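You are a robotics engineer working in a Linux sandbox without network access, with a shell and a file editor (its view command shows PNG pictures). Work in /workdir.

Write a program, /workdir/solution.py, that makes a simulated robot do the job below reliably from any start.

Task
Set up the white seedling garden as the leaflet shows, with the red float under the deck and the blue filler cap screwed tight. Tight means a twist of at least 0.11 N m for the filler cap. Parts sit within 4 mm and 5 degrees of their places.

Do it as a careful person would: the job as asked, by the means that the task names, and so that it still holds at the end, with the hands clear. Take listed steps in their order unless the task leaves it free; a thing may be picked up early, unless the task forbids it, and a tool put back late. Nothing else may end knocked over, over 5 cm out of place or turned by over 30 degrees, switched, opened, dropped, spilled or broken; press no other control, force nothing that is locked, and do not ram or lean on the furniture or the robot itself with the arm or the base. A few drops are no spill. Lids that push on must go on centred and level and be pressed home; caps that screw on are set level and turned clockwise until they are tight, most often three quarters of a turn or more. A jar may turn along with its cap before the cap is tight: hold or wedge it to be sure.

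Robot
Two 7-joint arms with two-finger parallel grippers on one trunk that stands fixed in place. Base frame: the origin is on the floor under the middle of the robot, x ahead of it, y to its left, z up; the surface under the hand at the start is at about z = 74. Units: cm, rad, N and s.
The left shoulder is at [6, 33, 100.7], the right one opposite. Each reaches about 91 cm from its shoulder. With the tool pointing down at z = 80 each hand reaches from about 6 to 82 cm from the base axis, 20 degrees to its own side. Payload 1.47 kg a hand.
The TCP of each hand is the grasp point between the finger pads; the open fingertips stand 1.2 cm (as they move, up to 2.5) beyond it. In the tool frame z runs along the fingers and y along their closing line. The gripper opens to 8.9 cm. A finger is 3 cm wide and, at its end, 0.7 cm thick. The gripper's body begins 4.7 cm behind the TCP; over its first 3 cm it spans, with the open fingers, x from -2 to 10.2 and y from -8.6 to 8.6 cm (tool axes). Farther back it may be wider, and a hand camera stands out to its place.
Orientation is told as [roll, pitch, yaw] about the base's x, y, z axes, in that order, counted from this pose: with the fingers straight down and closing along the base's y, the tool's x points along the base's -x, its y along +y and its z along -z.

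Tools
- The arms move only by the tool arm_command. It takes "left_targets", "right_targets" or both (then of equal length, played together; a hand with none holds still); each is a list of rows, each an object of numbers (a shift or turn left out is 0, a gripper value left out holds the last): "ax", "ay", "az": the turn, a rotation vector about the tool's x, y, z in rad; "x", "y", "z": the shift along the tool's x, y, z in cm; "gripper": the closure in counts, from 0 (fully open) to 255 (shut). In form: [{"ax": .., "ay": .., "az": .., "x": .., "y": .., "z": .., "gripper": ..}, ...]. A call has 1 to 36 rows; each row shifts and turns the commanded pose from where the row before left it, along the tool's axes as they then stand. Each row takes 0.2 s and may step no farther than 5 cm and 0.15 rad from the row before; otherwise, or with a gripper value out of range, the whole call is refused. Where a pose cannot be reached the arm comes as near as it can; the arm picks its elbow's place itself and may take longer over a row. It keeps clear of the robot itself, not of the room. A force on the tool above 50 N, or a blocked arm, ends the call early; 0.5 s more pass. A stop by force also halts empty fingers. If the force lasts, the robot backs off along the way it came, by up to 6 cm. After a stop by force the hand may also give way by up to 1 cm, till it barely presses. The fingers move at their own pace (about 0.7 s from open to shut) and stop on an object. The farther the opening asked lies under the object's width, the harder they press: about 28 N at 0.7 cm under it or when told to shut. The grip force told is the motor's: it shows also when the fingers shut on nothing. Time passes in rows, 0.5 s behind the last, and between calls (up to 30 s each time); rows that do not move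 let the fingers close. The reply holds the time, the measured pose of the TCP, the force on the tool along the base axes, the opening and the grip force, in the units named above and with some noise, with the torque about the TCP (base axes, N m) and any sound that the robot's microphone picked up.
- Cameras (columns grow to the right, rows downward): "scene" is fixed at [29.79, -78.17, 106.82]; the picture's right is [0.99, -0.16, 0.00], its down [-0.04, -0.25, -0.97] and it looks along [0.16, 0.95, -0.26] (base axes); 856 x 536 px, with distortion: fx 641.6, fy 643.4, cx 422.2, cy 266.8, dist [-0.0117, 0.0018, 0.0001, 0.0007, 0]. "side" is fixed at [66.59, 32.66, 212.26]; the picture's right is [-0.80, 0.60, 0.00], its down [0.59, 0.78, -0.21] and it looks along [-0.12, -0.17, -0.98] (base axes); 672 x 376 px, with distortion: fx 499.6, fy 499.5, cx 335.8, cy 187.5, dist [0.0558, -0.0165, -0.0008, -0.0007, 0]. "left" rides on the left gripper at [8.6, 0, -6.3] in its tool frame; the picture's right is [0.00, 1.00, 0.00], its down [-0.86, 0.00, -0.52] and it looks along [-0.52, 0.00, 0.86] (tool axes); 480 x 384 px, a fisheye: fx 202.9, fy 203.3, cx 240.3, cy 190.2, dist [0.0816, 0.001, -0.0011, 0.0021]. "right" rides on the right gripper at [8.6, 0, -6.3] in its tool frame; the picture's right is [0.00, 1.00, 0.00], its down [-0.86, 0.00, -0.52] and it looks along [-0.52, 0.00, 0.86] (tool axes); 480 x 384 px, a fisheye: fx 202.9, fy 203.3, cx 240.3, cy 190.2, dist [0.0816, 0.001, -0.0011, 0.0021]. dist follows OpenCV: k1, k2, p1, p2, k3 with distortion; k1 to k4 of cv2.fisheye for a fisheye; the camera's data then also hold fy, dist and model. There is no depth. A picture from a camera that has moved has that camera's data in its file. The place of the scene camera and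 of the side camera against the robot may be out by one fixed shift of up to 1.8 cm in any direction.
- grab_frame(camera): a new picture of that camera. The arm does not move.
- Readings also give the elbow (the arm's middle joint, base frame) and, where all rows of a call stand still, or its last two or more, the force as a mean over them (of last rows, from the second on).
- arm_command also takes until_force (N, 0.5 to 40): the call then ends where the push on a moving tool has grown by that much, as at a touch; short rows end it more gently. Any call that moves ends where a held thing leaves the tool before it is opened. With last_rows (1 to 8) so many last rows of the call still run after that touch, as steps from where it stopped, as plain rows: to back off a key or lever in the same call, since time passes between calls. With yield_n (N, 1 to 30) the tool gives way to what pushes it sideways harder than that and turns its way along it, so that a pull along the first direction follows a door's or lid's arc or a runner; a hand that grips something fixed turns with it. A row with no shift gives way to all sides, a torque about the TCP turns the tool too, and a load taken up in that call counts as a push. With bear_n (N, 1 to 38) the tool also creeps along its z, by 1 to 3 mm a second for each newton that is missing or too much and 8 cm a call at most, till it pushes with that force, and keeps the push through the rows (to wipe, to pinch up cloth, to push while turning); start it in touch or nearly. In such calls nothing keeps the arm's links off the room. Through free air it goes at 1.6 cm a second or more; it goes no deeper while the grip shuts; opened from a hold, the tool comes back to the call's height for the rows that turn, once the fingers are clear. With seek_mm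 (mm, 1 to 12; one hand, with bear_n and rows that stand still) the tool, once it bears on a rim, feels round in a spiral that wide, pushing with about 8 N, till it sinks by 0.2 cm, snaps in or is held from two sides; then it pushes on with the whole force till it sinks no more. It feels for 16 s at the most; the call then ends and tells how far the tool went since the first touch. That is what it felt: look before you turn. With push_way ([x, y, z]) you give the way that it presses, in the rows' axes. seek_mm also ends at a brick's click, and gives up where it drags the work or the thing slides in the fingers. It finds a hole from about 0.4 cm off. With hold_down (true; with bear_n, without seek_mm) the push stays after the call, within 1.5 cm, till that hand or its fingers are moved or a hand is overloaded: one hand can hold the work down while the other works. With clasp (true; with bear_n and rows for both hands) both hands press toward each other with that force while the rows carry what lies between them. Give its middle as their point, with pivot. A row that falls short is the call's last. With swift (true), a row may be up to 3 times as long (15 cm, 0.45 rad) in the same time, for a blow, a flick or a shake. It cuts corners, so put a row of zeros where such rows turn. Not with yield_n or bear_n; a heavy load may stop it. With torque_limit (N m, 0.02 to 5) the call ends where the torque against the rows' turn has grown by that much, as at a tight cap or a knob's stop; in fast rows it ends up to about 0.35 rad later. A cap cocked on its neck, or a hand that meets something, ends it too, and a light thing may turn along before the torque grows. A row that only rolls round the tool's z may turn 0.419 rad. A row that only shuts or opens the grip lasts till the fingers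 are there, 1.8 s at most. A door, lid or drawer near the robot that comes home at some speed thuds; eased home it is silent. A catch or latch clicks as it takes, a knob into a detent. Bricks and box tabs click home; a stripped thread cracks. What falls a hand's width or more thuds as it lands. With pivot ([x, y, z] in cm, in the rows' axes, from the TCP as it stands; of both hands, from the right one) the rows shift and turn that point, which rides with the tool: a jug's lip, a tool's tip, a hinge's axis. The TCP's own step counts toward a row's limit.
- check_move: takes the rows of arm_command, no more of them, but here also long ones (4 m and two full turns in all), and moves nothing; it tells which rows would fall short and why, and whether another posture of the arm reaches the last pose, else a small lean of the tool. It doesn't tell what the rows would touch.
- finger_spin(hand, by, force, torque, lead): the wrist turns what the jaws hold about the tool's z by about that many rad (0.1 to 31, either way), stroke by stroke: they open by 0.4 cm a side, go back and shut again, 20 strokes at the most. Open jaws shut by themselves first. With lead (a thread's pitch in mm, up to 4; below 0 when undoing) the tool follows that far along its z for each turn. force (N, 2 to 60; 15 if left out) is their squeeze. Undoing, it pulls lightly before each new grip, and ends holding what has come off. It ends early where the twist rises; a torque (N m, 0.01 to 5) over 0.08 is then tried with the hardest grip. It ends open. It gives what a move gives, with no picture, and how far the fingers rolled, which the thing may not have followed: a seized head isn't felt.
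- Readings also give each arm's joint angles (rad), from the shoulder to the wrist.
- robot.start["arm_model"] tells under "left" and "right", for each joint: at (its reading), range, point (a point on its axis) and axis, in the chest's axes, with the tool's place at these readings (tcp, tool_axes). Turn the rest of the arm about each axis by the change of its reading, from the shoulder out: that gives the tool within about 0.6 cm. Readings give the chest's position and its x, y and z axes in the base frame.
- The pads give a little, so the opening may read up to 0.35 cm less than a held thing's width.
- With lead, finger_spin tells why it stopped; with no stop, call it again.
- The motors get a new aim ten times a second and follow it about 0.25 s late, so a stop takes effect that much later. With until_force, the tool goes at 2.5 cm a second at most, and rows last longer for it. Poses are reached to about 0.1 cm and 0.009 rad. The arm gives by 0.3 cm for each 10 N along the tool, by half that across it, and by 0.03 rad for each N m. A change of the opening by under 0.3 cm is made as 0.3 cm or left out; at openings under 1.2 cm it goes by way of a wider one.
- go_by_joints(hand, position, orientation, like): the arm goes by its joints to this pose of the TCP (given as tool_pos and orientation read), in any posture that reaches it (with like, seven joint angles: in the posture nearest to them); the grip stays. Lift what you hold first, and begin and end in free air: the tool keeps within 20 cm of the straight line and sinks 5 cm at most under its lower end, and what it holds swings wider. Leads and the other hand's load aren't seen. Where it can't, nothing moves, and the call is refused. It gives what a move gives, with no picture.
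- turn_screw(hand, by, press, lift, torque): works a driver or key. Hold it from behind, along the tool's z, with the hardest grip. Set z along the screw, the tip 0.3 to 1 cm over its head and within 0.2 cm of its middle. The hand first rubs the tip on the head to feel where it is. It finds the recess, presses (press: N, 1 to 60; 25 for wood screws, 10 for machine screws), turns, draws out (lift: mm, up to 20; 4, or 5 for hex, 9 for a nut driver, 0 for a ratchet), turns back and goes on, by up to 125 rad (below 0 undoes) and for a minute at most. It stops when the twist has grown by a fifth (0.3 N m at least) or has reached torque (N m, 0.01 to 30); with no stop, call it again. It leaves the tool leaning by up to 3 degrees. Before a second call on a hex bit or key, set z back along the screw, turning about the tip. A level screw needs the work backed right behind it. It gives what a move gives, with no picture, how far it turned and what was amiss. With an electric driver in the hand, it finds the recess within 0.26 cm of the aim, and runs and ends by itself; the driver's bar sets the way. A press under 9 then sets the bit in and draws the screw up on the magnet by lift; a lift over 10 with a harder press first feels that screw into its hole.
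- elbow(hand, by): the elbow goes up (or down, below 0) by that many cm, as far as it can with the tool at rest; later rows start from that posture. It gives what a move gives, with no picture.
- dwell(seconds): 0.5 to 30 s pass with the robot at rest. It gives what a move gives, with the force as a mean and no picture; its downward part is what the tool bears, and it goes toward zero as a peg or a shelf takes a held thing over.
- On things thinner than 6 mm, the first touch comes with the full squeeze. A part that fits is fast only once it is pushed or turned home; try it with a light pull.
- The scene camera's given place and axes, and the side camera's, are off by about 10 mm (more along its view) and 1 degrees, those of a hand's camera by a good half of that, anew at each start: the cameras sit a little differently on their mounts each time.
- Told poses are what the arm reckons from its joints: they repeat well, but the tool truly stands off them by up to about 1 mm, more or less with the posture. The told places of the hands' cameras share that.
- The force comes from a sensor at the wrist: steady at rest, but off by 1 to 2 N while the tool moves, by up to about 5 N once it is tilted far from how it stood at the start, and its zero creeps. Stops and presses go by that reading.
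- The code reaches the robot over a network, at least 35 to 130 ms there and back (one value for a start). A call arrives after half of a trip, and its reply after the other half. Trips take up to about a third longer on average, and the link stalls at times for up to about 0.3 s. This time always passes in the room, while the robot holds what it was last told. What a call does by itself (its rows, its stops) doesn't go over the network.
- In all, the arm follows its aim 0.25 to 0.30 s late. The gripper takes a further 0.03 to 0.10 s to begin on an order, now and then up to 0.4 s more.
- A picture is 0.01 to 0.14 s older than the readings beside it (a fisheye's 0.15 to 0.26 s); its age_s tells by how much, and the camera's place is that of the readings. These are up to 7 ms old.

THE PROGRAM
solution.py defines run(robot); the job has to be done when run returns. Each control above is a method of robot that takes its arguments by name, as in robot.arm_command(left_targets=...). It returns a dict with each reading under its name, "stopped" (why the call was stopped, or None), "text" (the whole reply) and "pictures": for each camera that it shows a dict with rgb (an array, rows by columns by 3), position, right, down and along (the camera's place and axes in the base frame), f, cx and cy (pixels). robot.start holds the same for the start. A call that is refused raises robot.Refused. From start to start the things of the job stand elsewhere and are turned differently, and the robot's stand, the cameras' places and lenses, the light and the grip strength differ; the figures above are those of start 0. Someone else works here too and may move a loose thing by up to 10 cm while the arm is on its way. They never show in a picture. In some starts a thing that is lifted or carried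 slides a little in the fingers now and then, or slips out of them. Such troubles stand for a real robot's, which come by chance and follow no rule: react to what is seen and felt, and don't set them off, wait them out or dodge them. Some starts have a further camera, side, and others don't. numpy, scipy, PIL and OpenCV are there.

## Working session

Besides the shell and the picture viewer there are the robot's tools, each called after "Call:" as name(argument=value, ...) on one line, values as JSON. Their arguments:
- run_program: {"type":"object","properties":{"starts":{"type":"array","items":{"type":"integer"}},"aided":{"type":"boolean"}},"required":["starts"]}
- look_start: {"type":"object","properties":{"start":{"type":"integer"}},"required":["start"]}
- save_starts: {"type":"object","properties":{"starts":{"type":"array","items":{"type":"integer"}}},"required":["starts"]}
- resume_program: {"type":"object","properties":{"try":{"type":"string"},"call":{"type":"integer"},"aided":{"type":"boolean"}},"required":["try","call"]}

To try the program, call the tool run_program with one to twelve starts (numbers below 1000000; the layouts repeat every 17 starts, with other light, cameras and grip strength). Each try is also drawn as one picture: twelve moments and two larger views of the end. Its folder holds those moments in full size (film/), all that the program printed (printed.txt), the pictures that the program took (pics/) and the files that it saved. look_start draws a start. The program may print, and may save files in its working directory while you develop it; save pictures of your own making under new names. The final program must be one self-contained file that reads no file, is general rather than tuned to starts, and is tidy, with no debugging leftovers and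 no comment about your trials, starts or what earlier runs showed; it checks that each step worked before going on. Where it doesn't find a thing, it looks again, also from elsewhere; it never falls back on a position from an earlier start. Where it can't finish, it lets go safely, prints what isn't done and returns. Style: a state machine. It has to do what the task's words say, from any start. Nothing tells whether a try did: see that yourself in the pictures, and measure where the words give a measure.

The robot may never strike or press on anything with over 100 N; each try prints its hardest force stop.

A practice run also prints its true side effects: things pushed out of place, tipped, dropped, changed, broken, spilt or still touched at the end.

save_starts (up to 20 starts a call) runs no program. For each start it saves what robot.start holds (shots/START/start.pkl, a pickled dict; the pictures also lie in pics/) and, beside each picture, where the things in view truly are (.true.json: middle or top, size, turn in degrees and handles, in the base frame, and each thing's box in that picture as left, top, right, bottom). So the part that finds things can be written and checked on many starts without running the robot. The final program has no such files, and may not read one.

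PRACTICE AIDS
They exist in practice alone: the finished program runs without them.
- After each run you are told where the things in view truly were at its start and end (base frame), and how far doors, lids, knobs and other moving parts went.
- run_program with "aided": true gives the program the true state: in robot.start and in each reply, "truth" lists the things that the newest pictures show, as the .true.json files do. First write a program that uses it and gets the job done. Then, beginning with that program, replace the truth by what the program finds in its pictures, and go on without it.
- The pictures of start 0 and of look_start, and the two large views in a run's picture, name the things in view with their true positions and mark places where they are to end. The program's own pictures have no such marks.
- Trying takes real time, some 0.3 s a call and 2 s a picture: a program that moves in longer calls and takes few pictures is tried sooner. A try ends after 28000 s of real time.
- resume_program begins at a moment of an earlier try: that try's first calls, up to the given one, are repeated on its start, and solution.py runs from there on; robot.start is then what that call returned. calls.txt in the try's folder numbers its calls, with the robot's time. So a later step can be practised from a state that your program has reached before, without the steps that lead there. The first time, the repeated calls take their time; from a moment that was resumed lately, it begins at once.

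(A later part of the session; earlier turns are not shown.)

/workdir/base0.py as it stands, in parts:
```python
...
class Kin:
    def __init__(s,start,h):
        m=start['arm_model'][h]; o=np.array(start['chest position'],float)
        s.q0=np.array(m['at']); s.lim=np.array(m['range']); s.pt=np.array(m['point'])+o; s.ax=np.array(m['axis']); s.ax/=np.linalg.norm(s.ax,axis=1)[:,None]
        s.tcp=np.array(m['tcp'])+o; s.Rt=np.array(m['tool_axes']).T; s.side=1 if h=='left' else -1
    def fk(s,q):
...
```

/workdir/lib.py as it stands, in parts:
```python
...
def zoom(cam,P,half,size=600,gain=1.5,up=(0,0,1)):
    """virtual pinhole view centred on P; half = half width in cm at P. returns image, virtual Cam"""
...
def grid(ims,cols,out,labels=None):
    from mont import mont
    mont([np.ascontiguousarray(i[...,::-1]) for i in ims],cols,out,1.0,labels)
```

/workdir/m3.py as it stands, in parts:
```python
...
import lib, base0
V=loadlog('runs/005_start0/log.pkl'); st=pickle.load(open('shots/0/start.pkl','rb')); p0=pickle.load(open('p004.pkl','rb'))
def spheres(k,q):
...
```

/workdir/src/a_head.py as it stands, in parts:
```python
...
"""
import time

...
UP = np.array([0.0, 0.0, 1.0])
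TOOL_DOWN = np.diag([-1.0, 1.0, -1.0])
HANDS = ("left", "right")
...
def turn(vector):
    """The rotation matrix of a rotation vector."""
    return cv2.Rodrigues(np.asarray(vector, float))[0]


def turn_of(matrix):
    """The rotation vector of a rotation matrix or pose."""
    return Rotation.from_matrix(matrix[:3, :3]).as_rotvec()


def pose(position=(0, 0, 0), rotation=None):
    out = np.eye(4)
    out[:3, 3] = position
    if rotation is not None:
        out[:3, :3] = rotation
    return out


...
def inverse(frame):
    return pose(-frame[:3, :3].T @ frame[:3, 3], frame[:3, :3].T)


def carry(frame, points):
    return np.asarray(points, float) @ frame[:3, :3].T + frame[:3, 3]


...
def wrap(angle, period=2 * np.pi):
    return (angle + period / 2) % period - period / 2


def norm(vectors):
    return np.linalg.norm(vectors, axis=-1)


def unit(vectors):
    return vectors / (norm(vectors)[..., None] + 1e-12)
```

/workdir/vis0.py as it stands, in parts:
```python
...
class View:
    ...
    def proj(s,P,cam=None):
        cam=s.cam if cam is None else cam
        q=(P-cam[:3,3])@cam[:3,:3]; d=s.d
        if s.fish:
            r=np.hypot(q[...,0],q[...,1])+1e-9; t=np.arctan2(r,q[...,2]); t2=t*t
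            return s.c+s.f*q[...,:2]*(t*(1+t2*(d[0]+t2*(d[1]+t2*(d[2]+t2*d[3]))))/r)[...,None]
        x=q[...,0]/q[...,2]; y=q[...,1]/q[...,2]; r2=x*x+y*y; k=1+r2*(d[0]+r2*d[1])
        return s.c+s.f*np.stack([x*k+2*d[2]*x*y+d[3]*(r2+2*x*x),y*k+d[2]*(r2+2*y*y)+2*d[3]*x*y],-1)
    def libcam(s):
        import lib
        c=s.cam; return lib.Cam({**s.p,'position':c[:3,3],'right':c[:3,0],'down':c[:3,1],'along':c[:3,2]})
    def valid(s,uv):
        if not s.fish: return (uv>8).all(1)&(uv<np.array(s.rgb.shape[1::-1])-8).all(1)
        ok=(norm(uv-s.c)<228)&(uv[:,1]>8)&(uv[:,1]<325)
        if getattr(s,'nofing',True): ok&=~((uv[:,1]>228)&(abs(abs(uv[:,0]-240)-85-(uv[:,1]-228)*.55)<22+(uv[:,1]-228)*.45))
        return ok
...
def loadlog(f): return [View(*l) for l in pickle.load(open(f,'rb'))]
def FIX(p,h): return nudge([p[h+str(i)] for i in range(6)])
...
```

View /workdir/v/a.png

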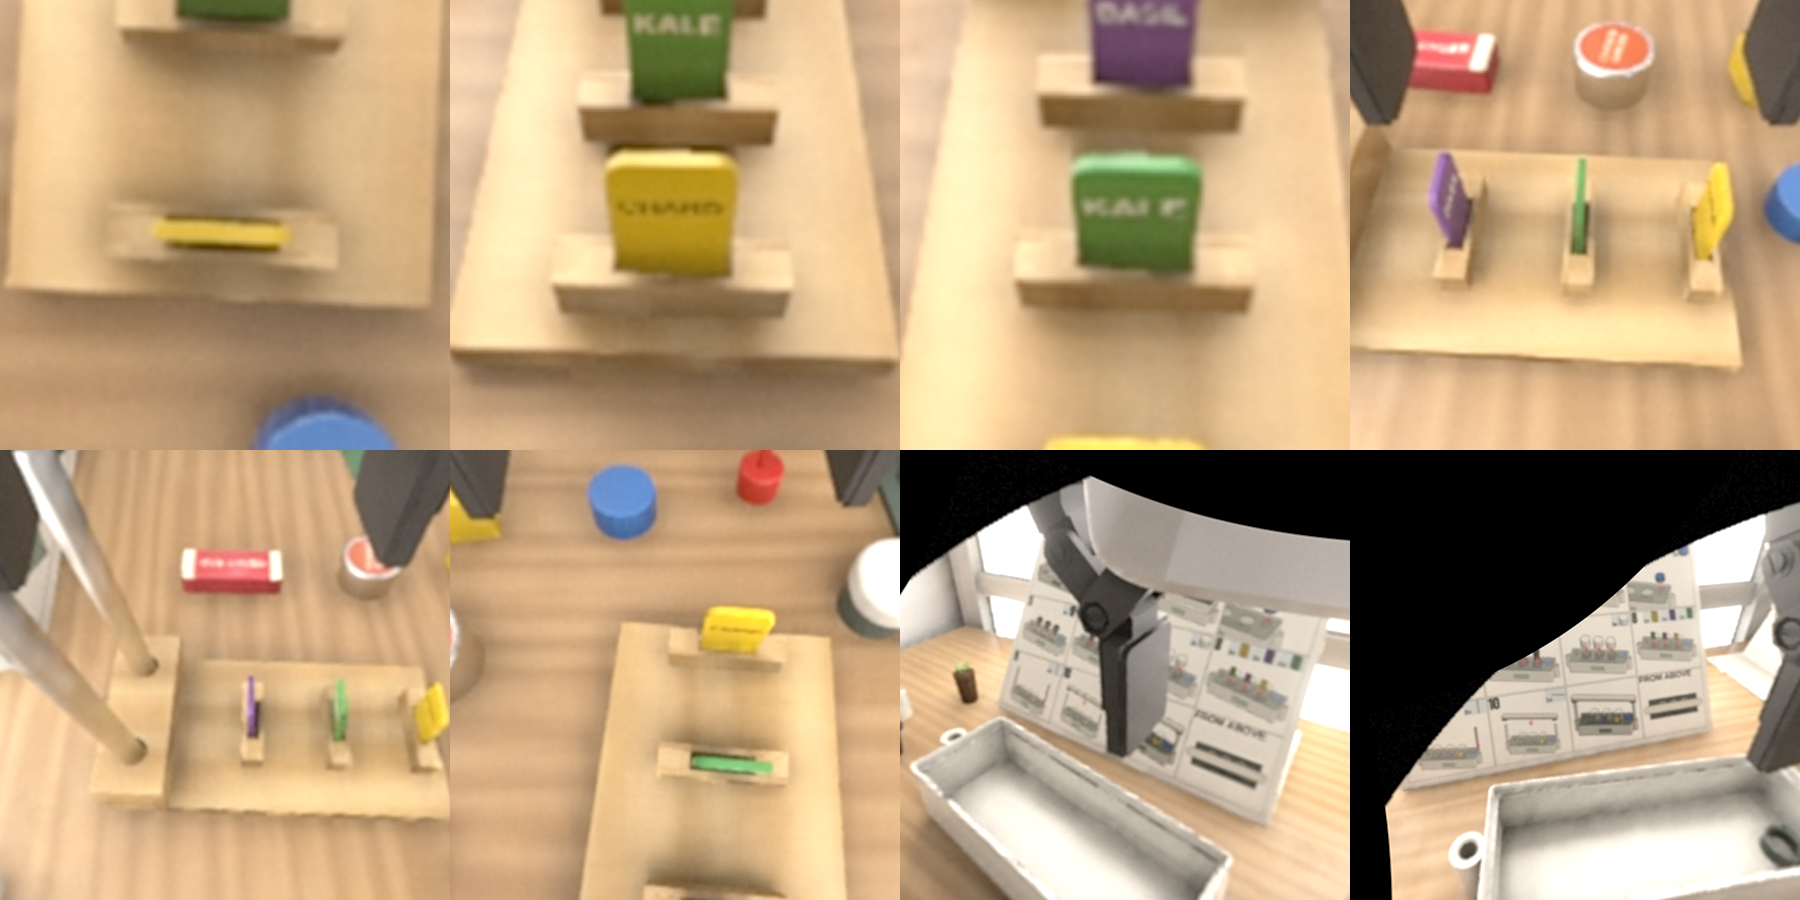

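```bash
cd /workdir && cat > src/c_solid.py <<'E'

# ---------------------------------------------------------------- shapes as solids

Solid = namedtuple("Solid", "frame half radius")


def block(length, width, low, high, x=0.0, y=0.0):
    half = np.array([length, width, high - low]) / 2
    return Solid(pose((x, y, (low + high) / 2)), half, norm(half))


def peg(radius, low, high, x=0.0, y=0.0):
    return block(2 * radius, 2 * radius, low, high, x, y)._replace(radius=radius)


def placed(frame, solids):
    return [solid._replace(frame=frame @ solid.frame) for solid in solids]


def beads(solids):
    """Spheres (x, y, z, radius) that roughly fill the solids."""
    rows = []
    for frame, half, _ in solids:
        size = np.clip(half.min(), 0.8, 2.6)
        axes = [np.linspace(-1, 1, int(np.ceil(h / size / 1.3))) * max(h - size, 0) for h in half]
        centres = np.stack(np.meshgrid(*axes), axis=-1).reshape(-1, 3)
        rows.append(np.c_[carry(frame, centres), np.full(len(centres), size)])
    return np.vstack(rows)


class Bodies:
    """Solids, each a box cut to a cylinder about its own z, stacked for many queries at once."""

    def __init__(self, solids):
        self.inward = np.array([inverse(solid.frame)[:3] for solid in solids], np.float32)
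        self.halves = np.array([solid.half for solid in solids], np.float32).T[..., None]
        self.radii = np.array([solid.radius for solid in solids], np.float32)[:, None]

    def local(self, points):
        """The points' x, y and z in every solid's own frame."""
        flat = np.reshape(points, (-1, 3)).astype(np.float32)
        return (self.inward[..., :3] @ flat.T + self.inward[..., 3:]).swapaxes(0, 1)

    def distance(self, points):
        """How far each point lies outside the nearest solid; below zero inside one."""
        local = self.local(points)
        x, y, z = np.abs(local) - self.halves
        side = np.hypot(np.maximum(x, 0), np.maximum(y, 0)) + np.minimum(np.maximum(x, y), 0)
        side = np.maximum(side, np.hypot(local[0], local[1]) - self.radii)
        gap = np.hypot(np.maximum(side, 0), np.maximum(z, 0)) + np.minimum(np.maximum(side, z), 0)
        return gap.min(axis=0).reshape(np.shape(points)[:-1])

    def hide(self, eye, points, slack=0.1):
        """Which points have a solid between themselves and the eye."""
        start = self.local(eye)
        ray = self.local(points) - start + 1e-6
        one, two = (slack - self.halves - start) / ray, (self.halves - slack - start) / ray
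        a = ray[0] ** 2 + ray[1] ** 2
        b = start[0] * ray[0] + start[1] * ray[1]
        c = start[0] ** 2 + start[1] ** 2 - (self.radii - slack) ** 2
        root = np.sqrt(np.maximum(b * b - a * c, 0))
        enter = np.maximum(np.minimum(one, two).max(axis=0), (-b - root) / a)
        leave = np.minimum(np.maximum(one, two).min(axis=0), (-b + root) / a)
        return ((enter < leave) & (enter > 0) & (leave < 1)).any(axis=0)

E
cat > src/e_arm.py <<'E'

# ---------------------------------------------------------------- the arms' geometry

FULL_OPENING = 8.9
ARM_MARGIN, HAND_MARGIN = 1.5, 0.2
ELBOW_OFFSETS = (0.0, -6.0, 6.0, -12.0, 12.0, -19.0, 19.0)


def fingertip(opening):
    """How far the fingertips stand beyond the TCP."""
    return np.sqrt(5.5 ** 2 - (opening / 2 - 0.9) ** 2) - 3.0


def finger_beads(opening):
    """Spheres (x, y, z, radius) for the fingers and their knuckles, in the tool frame."""
    tip, y = fingertip(opening), opening / 2
    rows = [(x, y + 0.35, tip - z, 0.4) for x in (-1.1, -0.4, 0.4, 1.1) for z in (0.35, 1.1)]
    rows += [(x, y + 0.7, tip - z, 0.75) for x in (-0.75, 0.75) for z in (2.2, 3.3, 4.4)]
    rows += [(0, y + 1.7, tip - 5.6, 1.5), (0, 4.0 + 0.72 * y, tip - 7.2, 1.6)]
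    return np.vstack([rows, np.multiply(rows, (1, -1, 1, 1))])


PALM_BEADS = np.array(
    [(0, y, -7.1, 2.7) for y in (-2.9, 0, 2.9)] + [(0, y, -10.8, 3.2) for y in (-2.3, 2.3)]
    + [(0, y, -15, 3.9) for y in (-1.5, 1.5)]
    + [(-3.8, 0, -9.7, 2.7), (9.3, 0, -8.1, 2.4), (6.8, 0, -10, 1.1), (4.8, 0, -11.3, 1.1)])


class Arm:
    """The kinematics and bulk of one arm, for many postures at once."""

    def __init__(self, start, side):
        model = start["arm_model"][side]
        chest = pose(start["chest position"], np.transpose(start["chest axes"]))
        self.sign = 1 if side == "left" else -1
        self.zero, self.limits = np.array(model["at"]), np.array(model["range"])
        self.points = carry(chest, model["point"])
        self.axes = unit(np.array(model["axis"]) @ chest[:3, :3].T)
        self.tip = chest @ pose(model["tcp"], turn(turn_of(np.transpose(model["tool_axes"]))))
        self.twists = np.zeros((7, 4, 4))
        self.twists[:, :3, :3] = np.cross(np.eye(3), self.axes[:, None])
        self.twists[:, :3, 3] = np.cross(self.points, self.axes)
        self.shoulder = shoulder = self.points[0]
        elbow, wrist = self.points[3], self.points[4]
        _, back, down, out, fore, across, _ = self.axes * self.sign
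        self.bulk = [
            (0, shoulder - 6.5 * back, 5.5), (1, shoulder - 10 * down - 6.5 * back, 5.5),
            (1, shoulder - 19 * down, 5.0), (2, elbow - 3 * out, 5.0),
            (2, elbow - 3 * out + 7 * down, 5.0), (3, elbow + 7.5 * out, 5.0),
            (3, wrist + 27 * fore + 7.5 * out, 4.5), (3, wrist + 27 * fore, 4.5),
            (3, wrist + 17 * fore, 4.3), (4, wrist + 7 * fore + 6 * across, 4.0),
            (4, wrist + 5.5 * across, 4.5), (4, wrist - 1.5 * across, 4.5),
            (6, carry(self.tip, (0, 0, -26)), 4.3), (6, carry(self.tip, (0, 0, -19)), 4.3)]

    def links(self, joints):
        """How each link has moved from the model's posture."""
        angles = (joints - self.zero)[..., None, None]
        links = np.eye(4) + np.sin(angles) * self.twists
        links += (1 - np.cos(angles)) * (self.twists @ self.twists)
        for k in range(1, 7):
            links[:, k] = links[:, k - 1] @ links[:, k]
        return links

    def tools(self, joints):
        return self.links(joints)[:, 6] @ self.tip

    def spheres(self, joints, hand):
        """The centres and radii of the arm's spheres, followed by those of the hand."""
        links = self.links(joints)
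        centres = [links[:, k, :3, :3] @ centre + links[:, k, :3, 3] for k, centre, _ in self.bulk]
        tools = links[:, 6] @ self.tip
        held = hand[:, :3] @ tools[:, :3, :3].swapaxes(1, 2) + tools[:, None, :3, 3]
        radii = np.r_[[radius + ARM_MARGIN for _, _, radius in self.bulk], hand[:, 3] + HAND_MARGIN]
        return np.concatenate([np.stack(centres, axis=1), held], axis=1), radii

    def seeds(self, goals):
        """Elbow-up postures that point toward the goals."""
        away = goals[:, :3, 3] - 24.7 * goals[:, :3, 2] - self.shoulder
        bearing = np.arctan2(away[:, 1], away[:, 0])
        reach = np.clip((norm(away) - 35) / 35, 0, 1)
        joints = np.tile([0.0, -0.4, 0.0, 2.2, 0.0, 1.3, 0.1], (len(goals), 1))
        joints[:, 0] = -self.sign * bearing
        return joints + reach[:, None] * np.array([0, 1.4, 0, -1.5, 0, -0.2, 0])

    def solve(self, goals, joints, offsets=None):
        """Postures that reach the goals from the given ones, and which of them do.

        With offsets, the elbow is drawn that far sideways out of the arm's upright plane.
        """
        joints = np.array(joints, float)
        sideways = unit(np.cross(UP, goals[:, :3, 3] - 24.7 * goals[:, :3, 2] - self.shoulder))
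        for count in range(10 if offsets is None else 22):
            links = self.links(joints)
            tools = links[:, 6] @ self.tip
            axes = np.einsum("nkij,kj->nki", links[..., :3, :3], self.axes)
            points = np.einsum("nkij,kj->nki", links[..., :3, :3], self.points) + links[..., :3, 3]
            sine = np.cross(tools[:, :3, :3], goals[:, :3, :3], axis=1).sum(axis=2) / 2
            cosine = (np.sum(tools[:, :3, :3] * goals[:, :3, :3], axis=(1, 2)) - 1) / 2
            error = np.zeros((len(goals), 7))
            slope = np.zeros((len(goals), 7, 7))
            error[:, :3] = (goals - tools)[:, :3, 3] / 30
            error[:, 3:6] = unit(sine) * np.arctan2(norm(sine), cosine)[:, None]
            slope[..., :3] = np.cross(axes, tools[:, None, :3, 3] - points) / 30
            slope[..., 3:6] = axes
            if offsets is not None and count < 15:
                swing = np.cross(axes[:, :3], points[:, 3:4] - points[:, :3])
                slope[:, :3, 6] = np.einsum("nki,ni->nk", swing, sideways) / 120
                error[:, 6] = (offsets - np.sum((points[:, 3] - self.shoulder) * sideways, 1)) / 120
            damping = (2e-4 + 0.03 * norm(error[:, :6]))[:, None, None] * np.eye(7)
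            step = np.linalg.solve(slope @ slope.swapaxes(1, 2) + damping, slope @ error[..., None])
            joints += step[..., 0] / np.maximum(1, np.abs(step[:, :6]).max(axis=1) / 0.5)
        if offsets is not None:
            joints[:, 6] = wrap(joints[:, 6])
        return joints, (norm(error[:, :6]) < 2e-3) & (self.slack(joints) > 0.12)

    def slack(self, joints):
        """How far the postures are from a joint's limit or from a straight elbow."""
        room = np.minimum(joints - self.limits[:, 0], self.limits[:, 1] - joints)
        return np.minimum(room.min(axis=1), joints[:, 3] - 0.15)

E
sed -i 's/^import time$/import time\nfrom collections import namedtuple/' src/a_head.py
cat > t1.py <<'E'
import pickle,time
for f in 'a_head b_shape c_solid e_arm'.split(): exec(open(f'src/{f}.py').read())
st=pickle.load(open('shots/0/start.pkl','rb'))
np.set_printoptions(precision=2,suppress=True,linewidth=150)
for h in HANDS:
    a=Arm(st,h); print(a.tools(a.zero[None])[0][:3,3], a.spheres(a.zero[None],PALM_BEADS)[0][0,:14,1]+a.sign*a.spheres(a.zero[None],PALM_BEADS)[1][:14]-1.5)
    # elbow straightness
    for q4 in (0,.1,.2,.3,.5):
        q=a.zero.copy(); q[3]=q4; L=a.links(q[None])[0]; print(q4,round(norm(carry(L[4],a.points[4])-a.shoulder),2),end='; ')
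    print()
    for p,yaw,tilt in [((50,10*a.sign,85),0,0),((50,10*a.sign,85),2,0),((25,20*a.sign,85),2,0),((75,33*a.sign,80),3,0),((89,28*a.sign,80),np.pi,.7)]:
        G=np.array([pose(p,turn((0,0,yaw))@turn((0,tilt,0))@TOOL_DOWN)]*7); t=time.time()
        q,ok=a.solve(G,a.seeds(G),np.array(ELBOW_OFFSETS)); print(p,yaw,tilt,ok.astype(int),round(time.time()-t,3)); 
        if h=='left': print(q[[0,3,6]])
G=np.repeat(G,200,0); t=time.time(); a.solve(G,a.seeds(G),np.zeros(len(G))); print(time.time()-t)
E
python3 t1.py
```

```text
[ 34.85  17.88 110.94] [34.51 38.52 45.63 44.95 42.14 53.23 49.22 43.31 37.06 35.49 31.36 25.79 22.19 22.18]
0 63.59; 0.1 64.15; 0.2 64.55; 0.3 64.79; 0.5 64.79; 
(50, 10, 85) 0 0 [1 1 1 0 1 0 1] 0.008
[[ 0.48  0.24  0.    2.1  -0.    0.8  -2.66]
 [ 1.53  0.52 -1.14  2.07  0.6   0.93 -3.08]
 [-0.71  0.84  1.4   2.03 -0.94  1.15 -2.03]]
(50, 10, 85) 2 0 [1 1 1 1 1 1 1] 0.008
[[ 0.48  0.24  0.    2.1  -0.    0.8  -0.66]
 [ 1.53  0.52 -1.14  2.07  0.6   0.93 -1.08]
 [-0.71  0.84  1.4   2.03 -0.94  1.15 -0.03]]
(25, 20, 85) 2 0 [1 1 1 1 1 1 1] 0.008
[[ 0.6  -0.73  0.    3.01  0.    0.86 -0.54]
 [ 0.08 -0.84  0.61  2.98  0.54  0.97 -0.95]
 [ 1.37 -1.01 -0.88  2.95 -0.8   1.14  0.07]]
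(75, 33, 80) 3 0 [1 1 1 1 1 1 1] 0.009
[[-0.    0.98  0.    1.05 -0.    1.12 -0.14]
 [ 0.54  1.51 -1.6   0.97  1.54  1.63 -0.57]
 [-0.54  1.48  1.54  0.97 -1.48  1.6   0.29]]
(89, 28, 80) 3.141592653589793 0.7 [1 1 1 1 1 1 1] 0.008
[[ 0.08  1.17 -0.03  1.02 -0.07  0.26  0.14]
 [ 0.59  1.68 -1.57  0.92  1.94  0.85 -0.44]
 [-0.46  1.72  1.67  0.93 -2.12  0.95  0.6 ]]
[ 46.79 -14.66 101.77] [-43.12 -46.77 -47.93 -46.57 -44.02 -54.54 -50.25 -44.56 -37.94 -35.7  -31.33 -26.11 -21.97 -21.97]
0 63.6; 0.1 64.16; 0.2 64.56; 0.3 64.8; 0.5 64.8; 
(50, -10, 85) 0 0 [1 1 1 1 0 1 0] 0.008
(50, -10, 85) 2 0 [1 1 1 1 1 1 1] 0.008
(25, -20, 85) 2 0 [1 1 1 1 1 1 1] 0.008
(75, -33, 80) 3 0 [1 1 1 1 1 1 1] 0.008
(89, -28, 80) 3.141592653589793 0.7 [1 1 1 1 1 1 1] 0.011
0.24660944938659668
```

```bash
cd /workdir && sed -i 's/joints\[:, 3\] - 0.15)/joints[:, 3] - 0.58)/; s/\bfore\b/rear/g' src/e_arm.py && cat > t1.py <<'E'
from vis0 import *
import lib
V=loadlog('runs/004_start0/log.pkl'); p0=pickle.load(open('p004.pkl','rb'))
for v in V:
    if v.hand=='right': v.fix=FIX(p0,'right')
def uvl(c):
    L=np.log(np.maximum(c,0)+6); return np.c_[L[:,0]-L[:,1],L[:,1]-L[:,2],L.mean(1)]
def samp(ids,P):
    o=[]
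    for i in ids:
        v=V[i]; uv=v.proj(np.array(P,float)); uv=uv[v.valid(uv)].astype(np.float32)
        if len(uv): o.append(cv2.remap(v.img,uv[None,:,0],uv[None,:,1],cv2.INTER_LINEAR)[0])
    return uvl(np.vstack(o))
rng=np.random.default_rng(0)
def box(c,h,n=200,yaw=0): return np.array(c)+(rng.uniform(-1,1,(n,3))*h)@turn((0,0,np.radians(yaw))).T
A=[3,6,9,12,15,18,21]
for i in A+[25,30,31,35,41]:
    u=uvl(V[i].img.reshape(-1,3)); w=u[(u[:,0]>.15)&(u[:,0]<.38)&(u[:,1]>.25)&(u[:,1]<.55)&(u[:,2]>4)]; print(i,np.round(np.median(w,0),2),np.round(np.percentile(w[:,2],[5,95]),2),end='; ')
print()
W=np.array([.25,.37,4.7]); np.set_printoptions(precision=2,suppress=True)
for n,ids,P in [('wood',A,box([40,-55,74],[8,3,0])),('wood2',A+[25,26],box([66,20,74],[3,3,0])),('wood3',A+[29,30],box([50,5,74],[1,5,0])),('deck',A+[31,32,35],box([30.3,-1.2,74.4],[.8,10,0],yaw=5)),('tank',A+[24,25],box([57.1,-2.5,80],[4,12,0],yaw=-8)),('bar',A+[29],box([44.5,-1.5,76.7],[1,14,0])),
 ('float',A+[37,38,40],box([35.6,-22.7,75],[.6,.6,.5])),('stem',[37,38,34,45],box([35.6,-22.7,79],[.1,.1,2])),('cup',[21,25,26,30,3],box([49.4,26,77.5],[1.2,1.2,1])),('plug',[31,36,32,35,30,12],box([31.8,20.7,76],[.7,.7,1.3])),('dome',[31,36,30,29,12,21],box([39.5,22.6,76.3],[1.4,1.4,1.3])),
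 ('yellow',[37,40,41,34,3,18],box([42.9,-27.9,78.5],[0,.8,1])),('green',[37,40,41,3,18],box([47.8,-28.1,78.5],[0,.8,1])),('purple',[37,40,41,3,18],box([52.8,-28.4,78.5],[0,.8,1])),('post',[3,6,9,15,18,44,21],box([59.6,-26,84],[.2,.2,6])),('rack',A+[43],box([45.3,-28,75.2],[1,3,0])),('leaflet',[3,6,21],box([76,0,80],[0,15,0]))]:
    s=samp(ids,P)-W; print(f'{n:8s}',np.median(s,0),np.percentile(s,10,0),np.percentile(s,90,0))
im=V[38].img.reshape(-1,3); print('cap',np.percentile(uvl(im[im[:,2]-im[:,0]>50])-W,[10,50,90],0))
im=V[31].img.reshape(-1,3); print('leaf',np.percentile(uvl(im[(im[:,1]-im[:,0]>25)&(im[:,1]-im[:,2]>40)])-W,[10,50,90],0))
im=V[3].img[:, :110].reshape(-1,3); print('card',np.percentile(uvl(im[(im[:,1]-im[:,0]>20)])-W,[10,50,90],0))
ims=[lib.zoom(V[i].libcam(),P,h,360)[0] for i,P,h in [(49,[52,28,76],9),(50,[49.4,26,76],4),(51,[49.4,26,76],4),(53,[39.5,22.6,76],4),(52,[39.5,22.6,76],4),(55,[31.8,20.7,77],4),(0,[60,36,76],14),(24,[56,-14,78],5),(38,[35,-30,76],7),(30,[39.5,22.6,76],4)]]
lib.grid(ims,5,'v/a.png')
E
python3 t1.py
```

```text
3 [0.28 0.37 4.53] [4.15 4.9 ]; 6 [0.28 0.36 4.59] [4.08 4.93]; 9 [0.28 0.38 4.57] [4.09 4.93]; 12 [0.29 0.38 4.48] [4.09 4.65]; 15 [0.28 0.37 4.5 ] [4.14 4.85]; 18 [0.28 0.37 4.64] [4.2  4.86]; 21 [0.28 0.37 4.6 ] [4.11 4.89]; 25 [0.27 0.36 4.56] [4.06 4.92]; 30 [0.28 0.37 4.48] [4.11 4.92]; 31 [0.28 0.36 4.59] [4.07 4.79]; 35 [0.28 0.37 4.52] [4.08 4.79]; 41 [0.27 0.36 4.64] [4.19 4.98]; 
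wood     [-0.54 -0.05 -0.35] [-0.6  -0.06 -0.52] [ 0.04 -0.   -0.03]
wood2    [-0.19 -0.26  0.08] [-0.2  -0.28 -0.33] [-0.01 -0.06  0.32]
wood3    [ 0.02 -0.01 -0.52] [ 0.   -0.04 -1.02] [ 0.04  0.02 -0.31]
deck     [-0.34 -0.25 -0.59] [-0.36 -0.26 -0.76] [-0.31 -0.24 -0.42]
tank     [-0.19 -0.27  0.06] [-0.2  -0.29 -0.37] [-0.18 -0.25  0.52]
bar      [-0.2  -0.29  0.59] [-0.2  -0.29  0.47] [-0.2  -0.28  0.64]
float    [ 1.05 -0.18 -0.61] [ 0.93 -0.23 -0.86] [ 1.18 -0.1  -0.41]
stem     [ 1.09 -0.04 -0.98] [ 1.02 -0.13 -1.23] [ 1.18  0.11 -0.68]
cup      [-0.09 -0.19 -1.42] [-0.17 -0.29 -1.86] [ 0.03 -0.02 -0.42]
plug     [ 0.16  0.15 -1.47] [ 0.12  0.09 -1.78] [ 0.21  0.19 -1.18]
dome     [-0.13 -0.19  0.12] [-0.16 -0.23 -0.14] [-0.06 -0.11  0.23]
yellow   [ 0.03  1.15 -0.48] [-0.03  0.57 -0.82] [ 0.05  1.44 -0.  ]
green    [-0.52  0.33 -0.77] [-0.6   0.12 -1.07] [-0.29  0.64 -0.29]
purple   [ 0.14 -0.74 -0.64] [-0.04 -0.85 -0.88] [ 0.24 -0.42 -0.04]
post     [-0.01 -0.03 -0.14] [-0.17 -0.27 -0.37] [0.03 0.09 0.16]
rack     [ 0.01  0.06 -0.06] [-0.01  0.02 -0.23] [0.03 0.1  0.1 ]
leaflet  [-0.17 -0.25  0.17] [-0.17 -0.26 -0.12] [-0.16 -0.23  0.24]
cap [[-0.69 -0.85 -0.28]
 [-0.67 -0.84 -0.23]
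 [-0.58 -0.8  -0.19]]
leaf [[-0.64  0.39 -0.39]
 [-0.61  0.47 -0.23]
 [-0.53  0.54 -0.14]]
card [[-0.63 -0.06 -0.54]
 [-0.6  -0.05 -0.48]
 [-0.58 -0.04 -0.44]]
```

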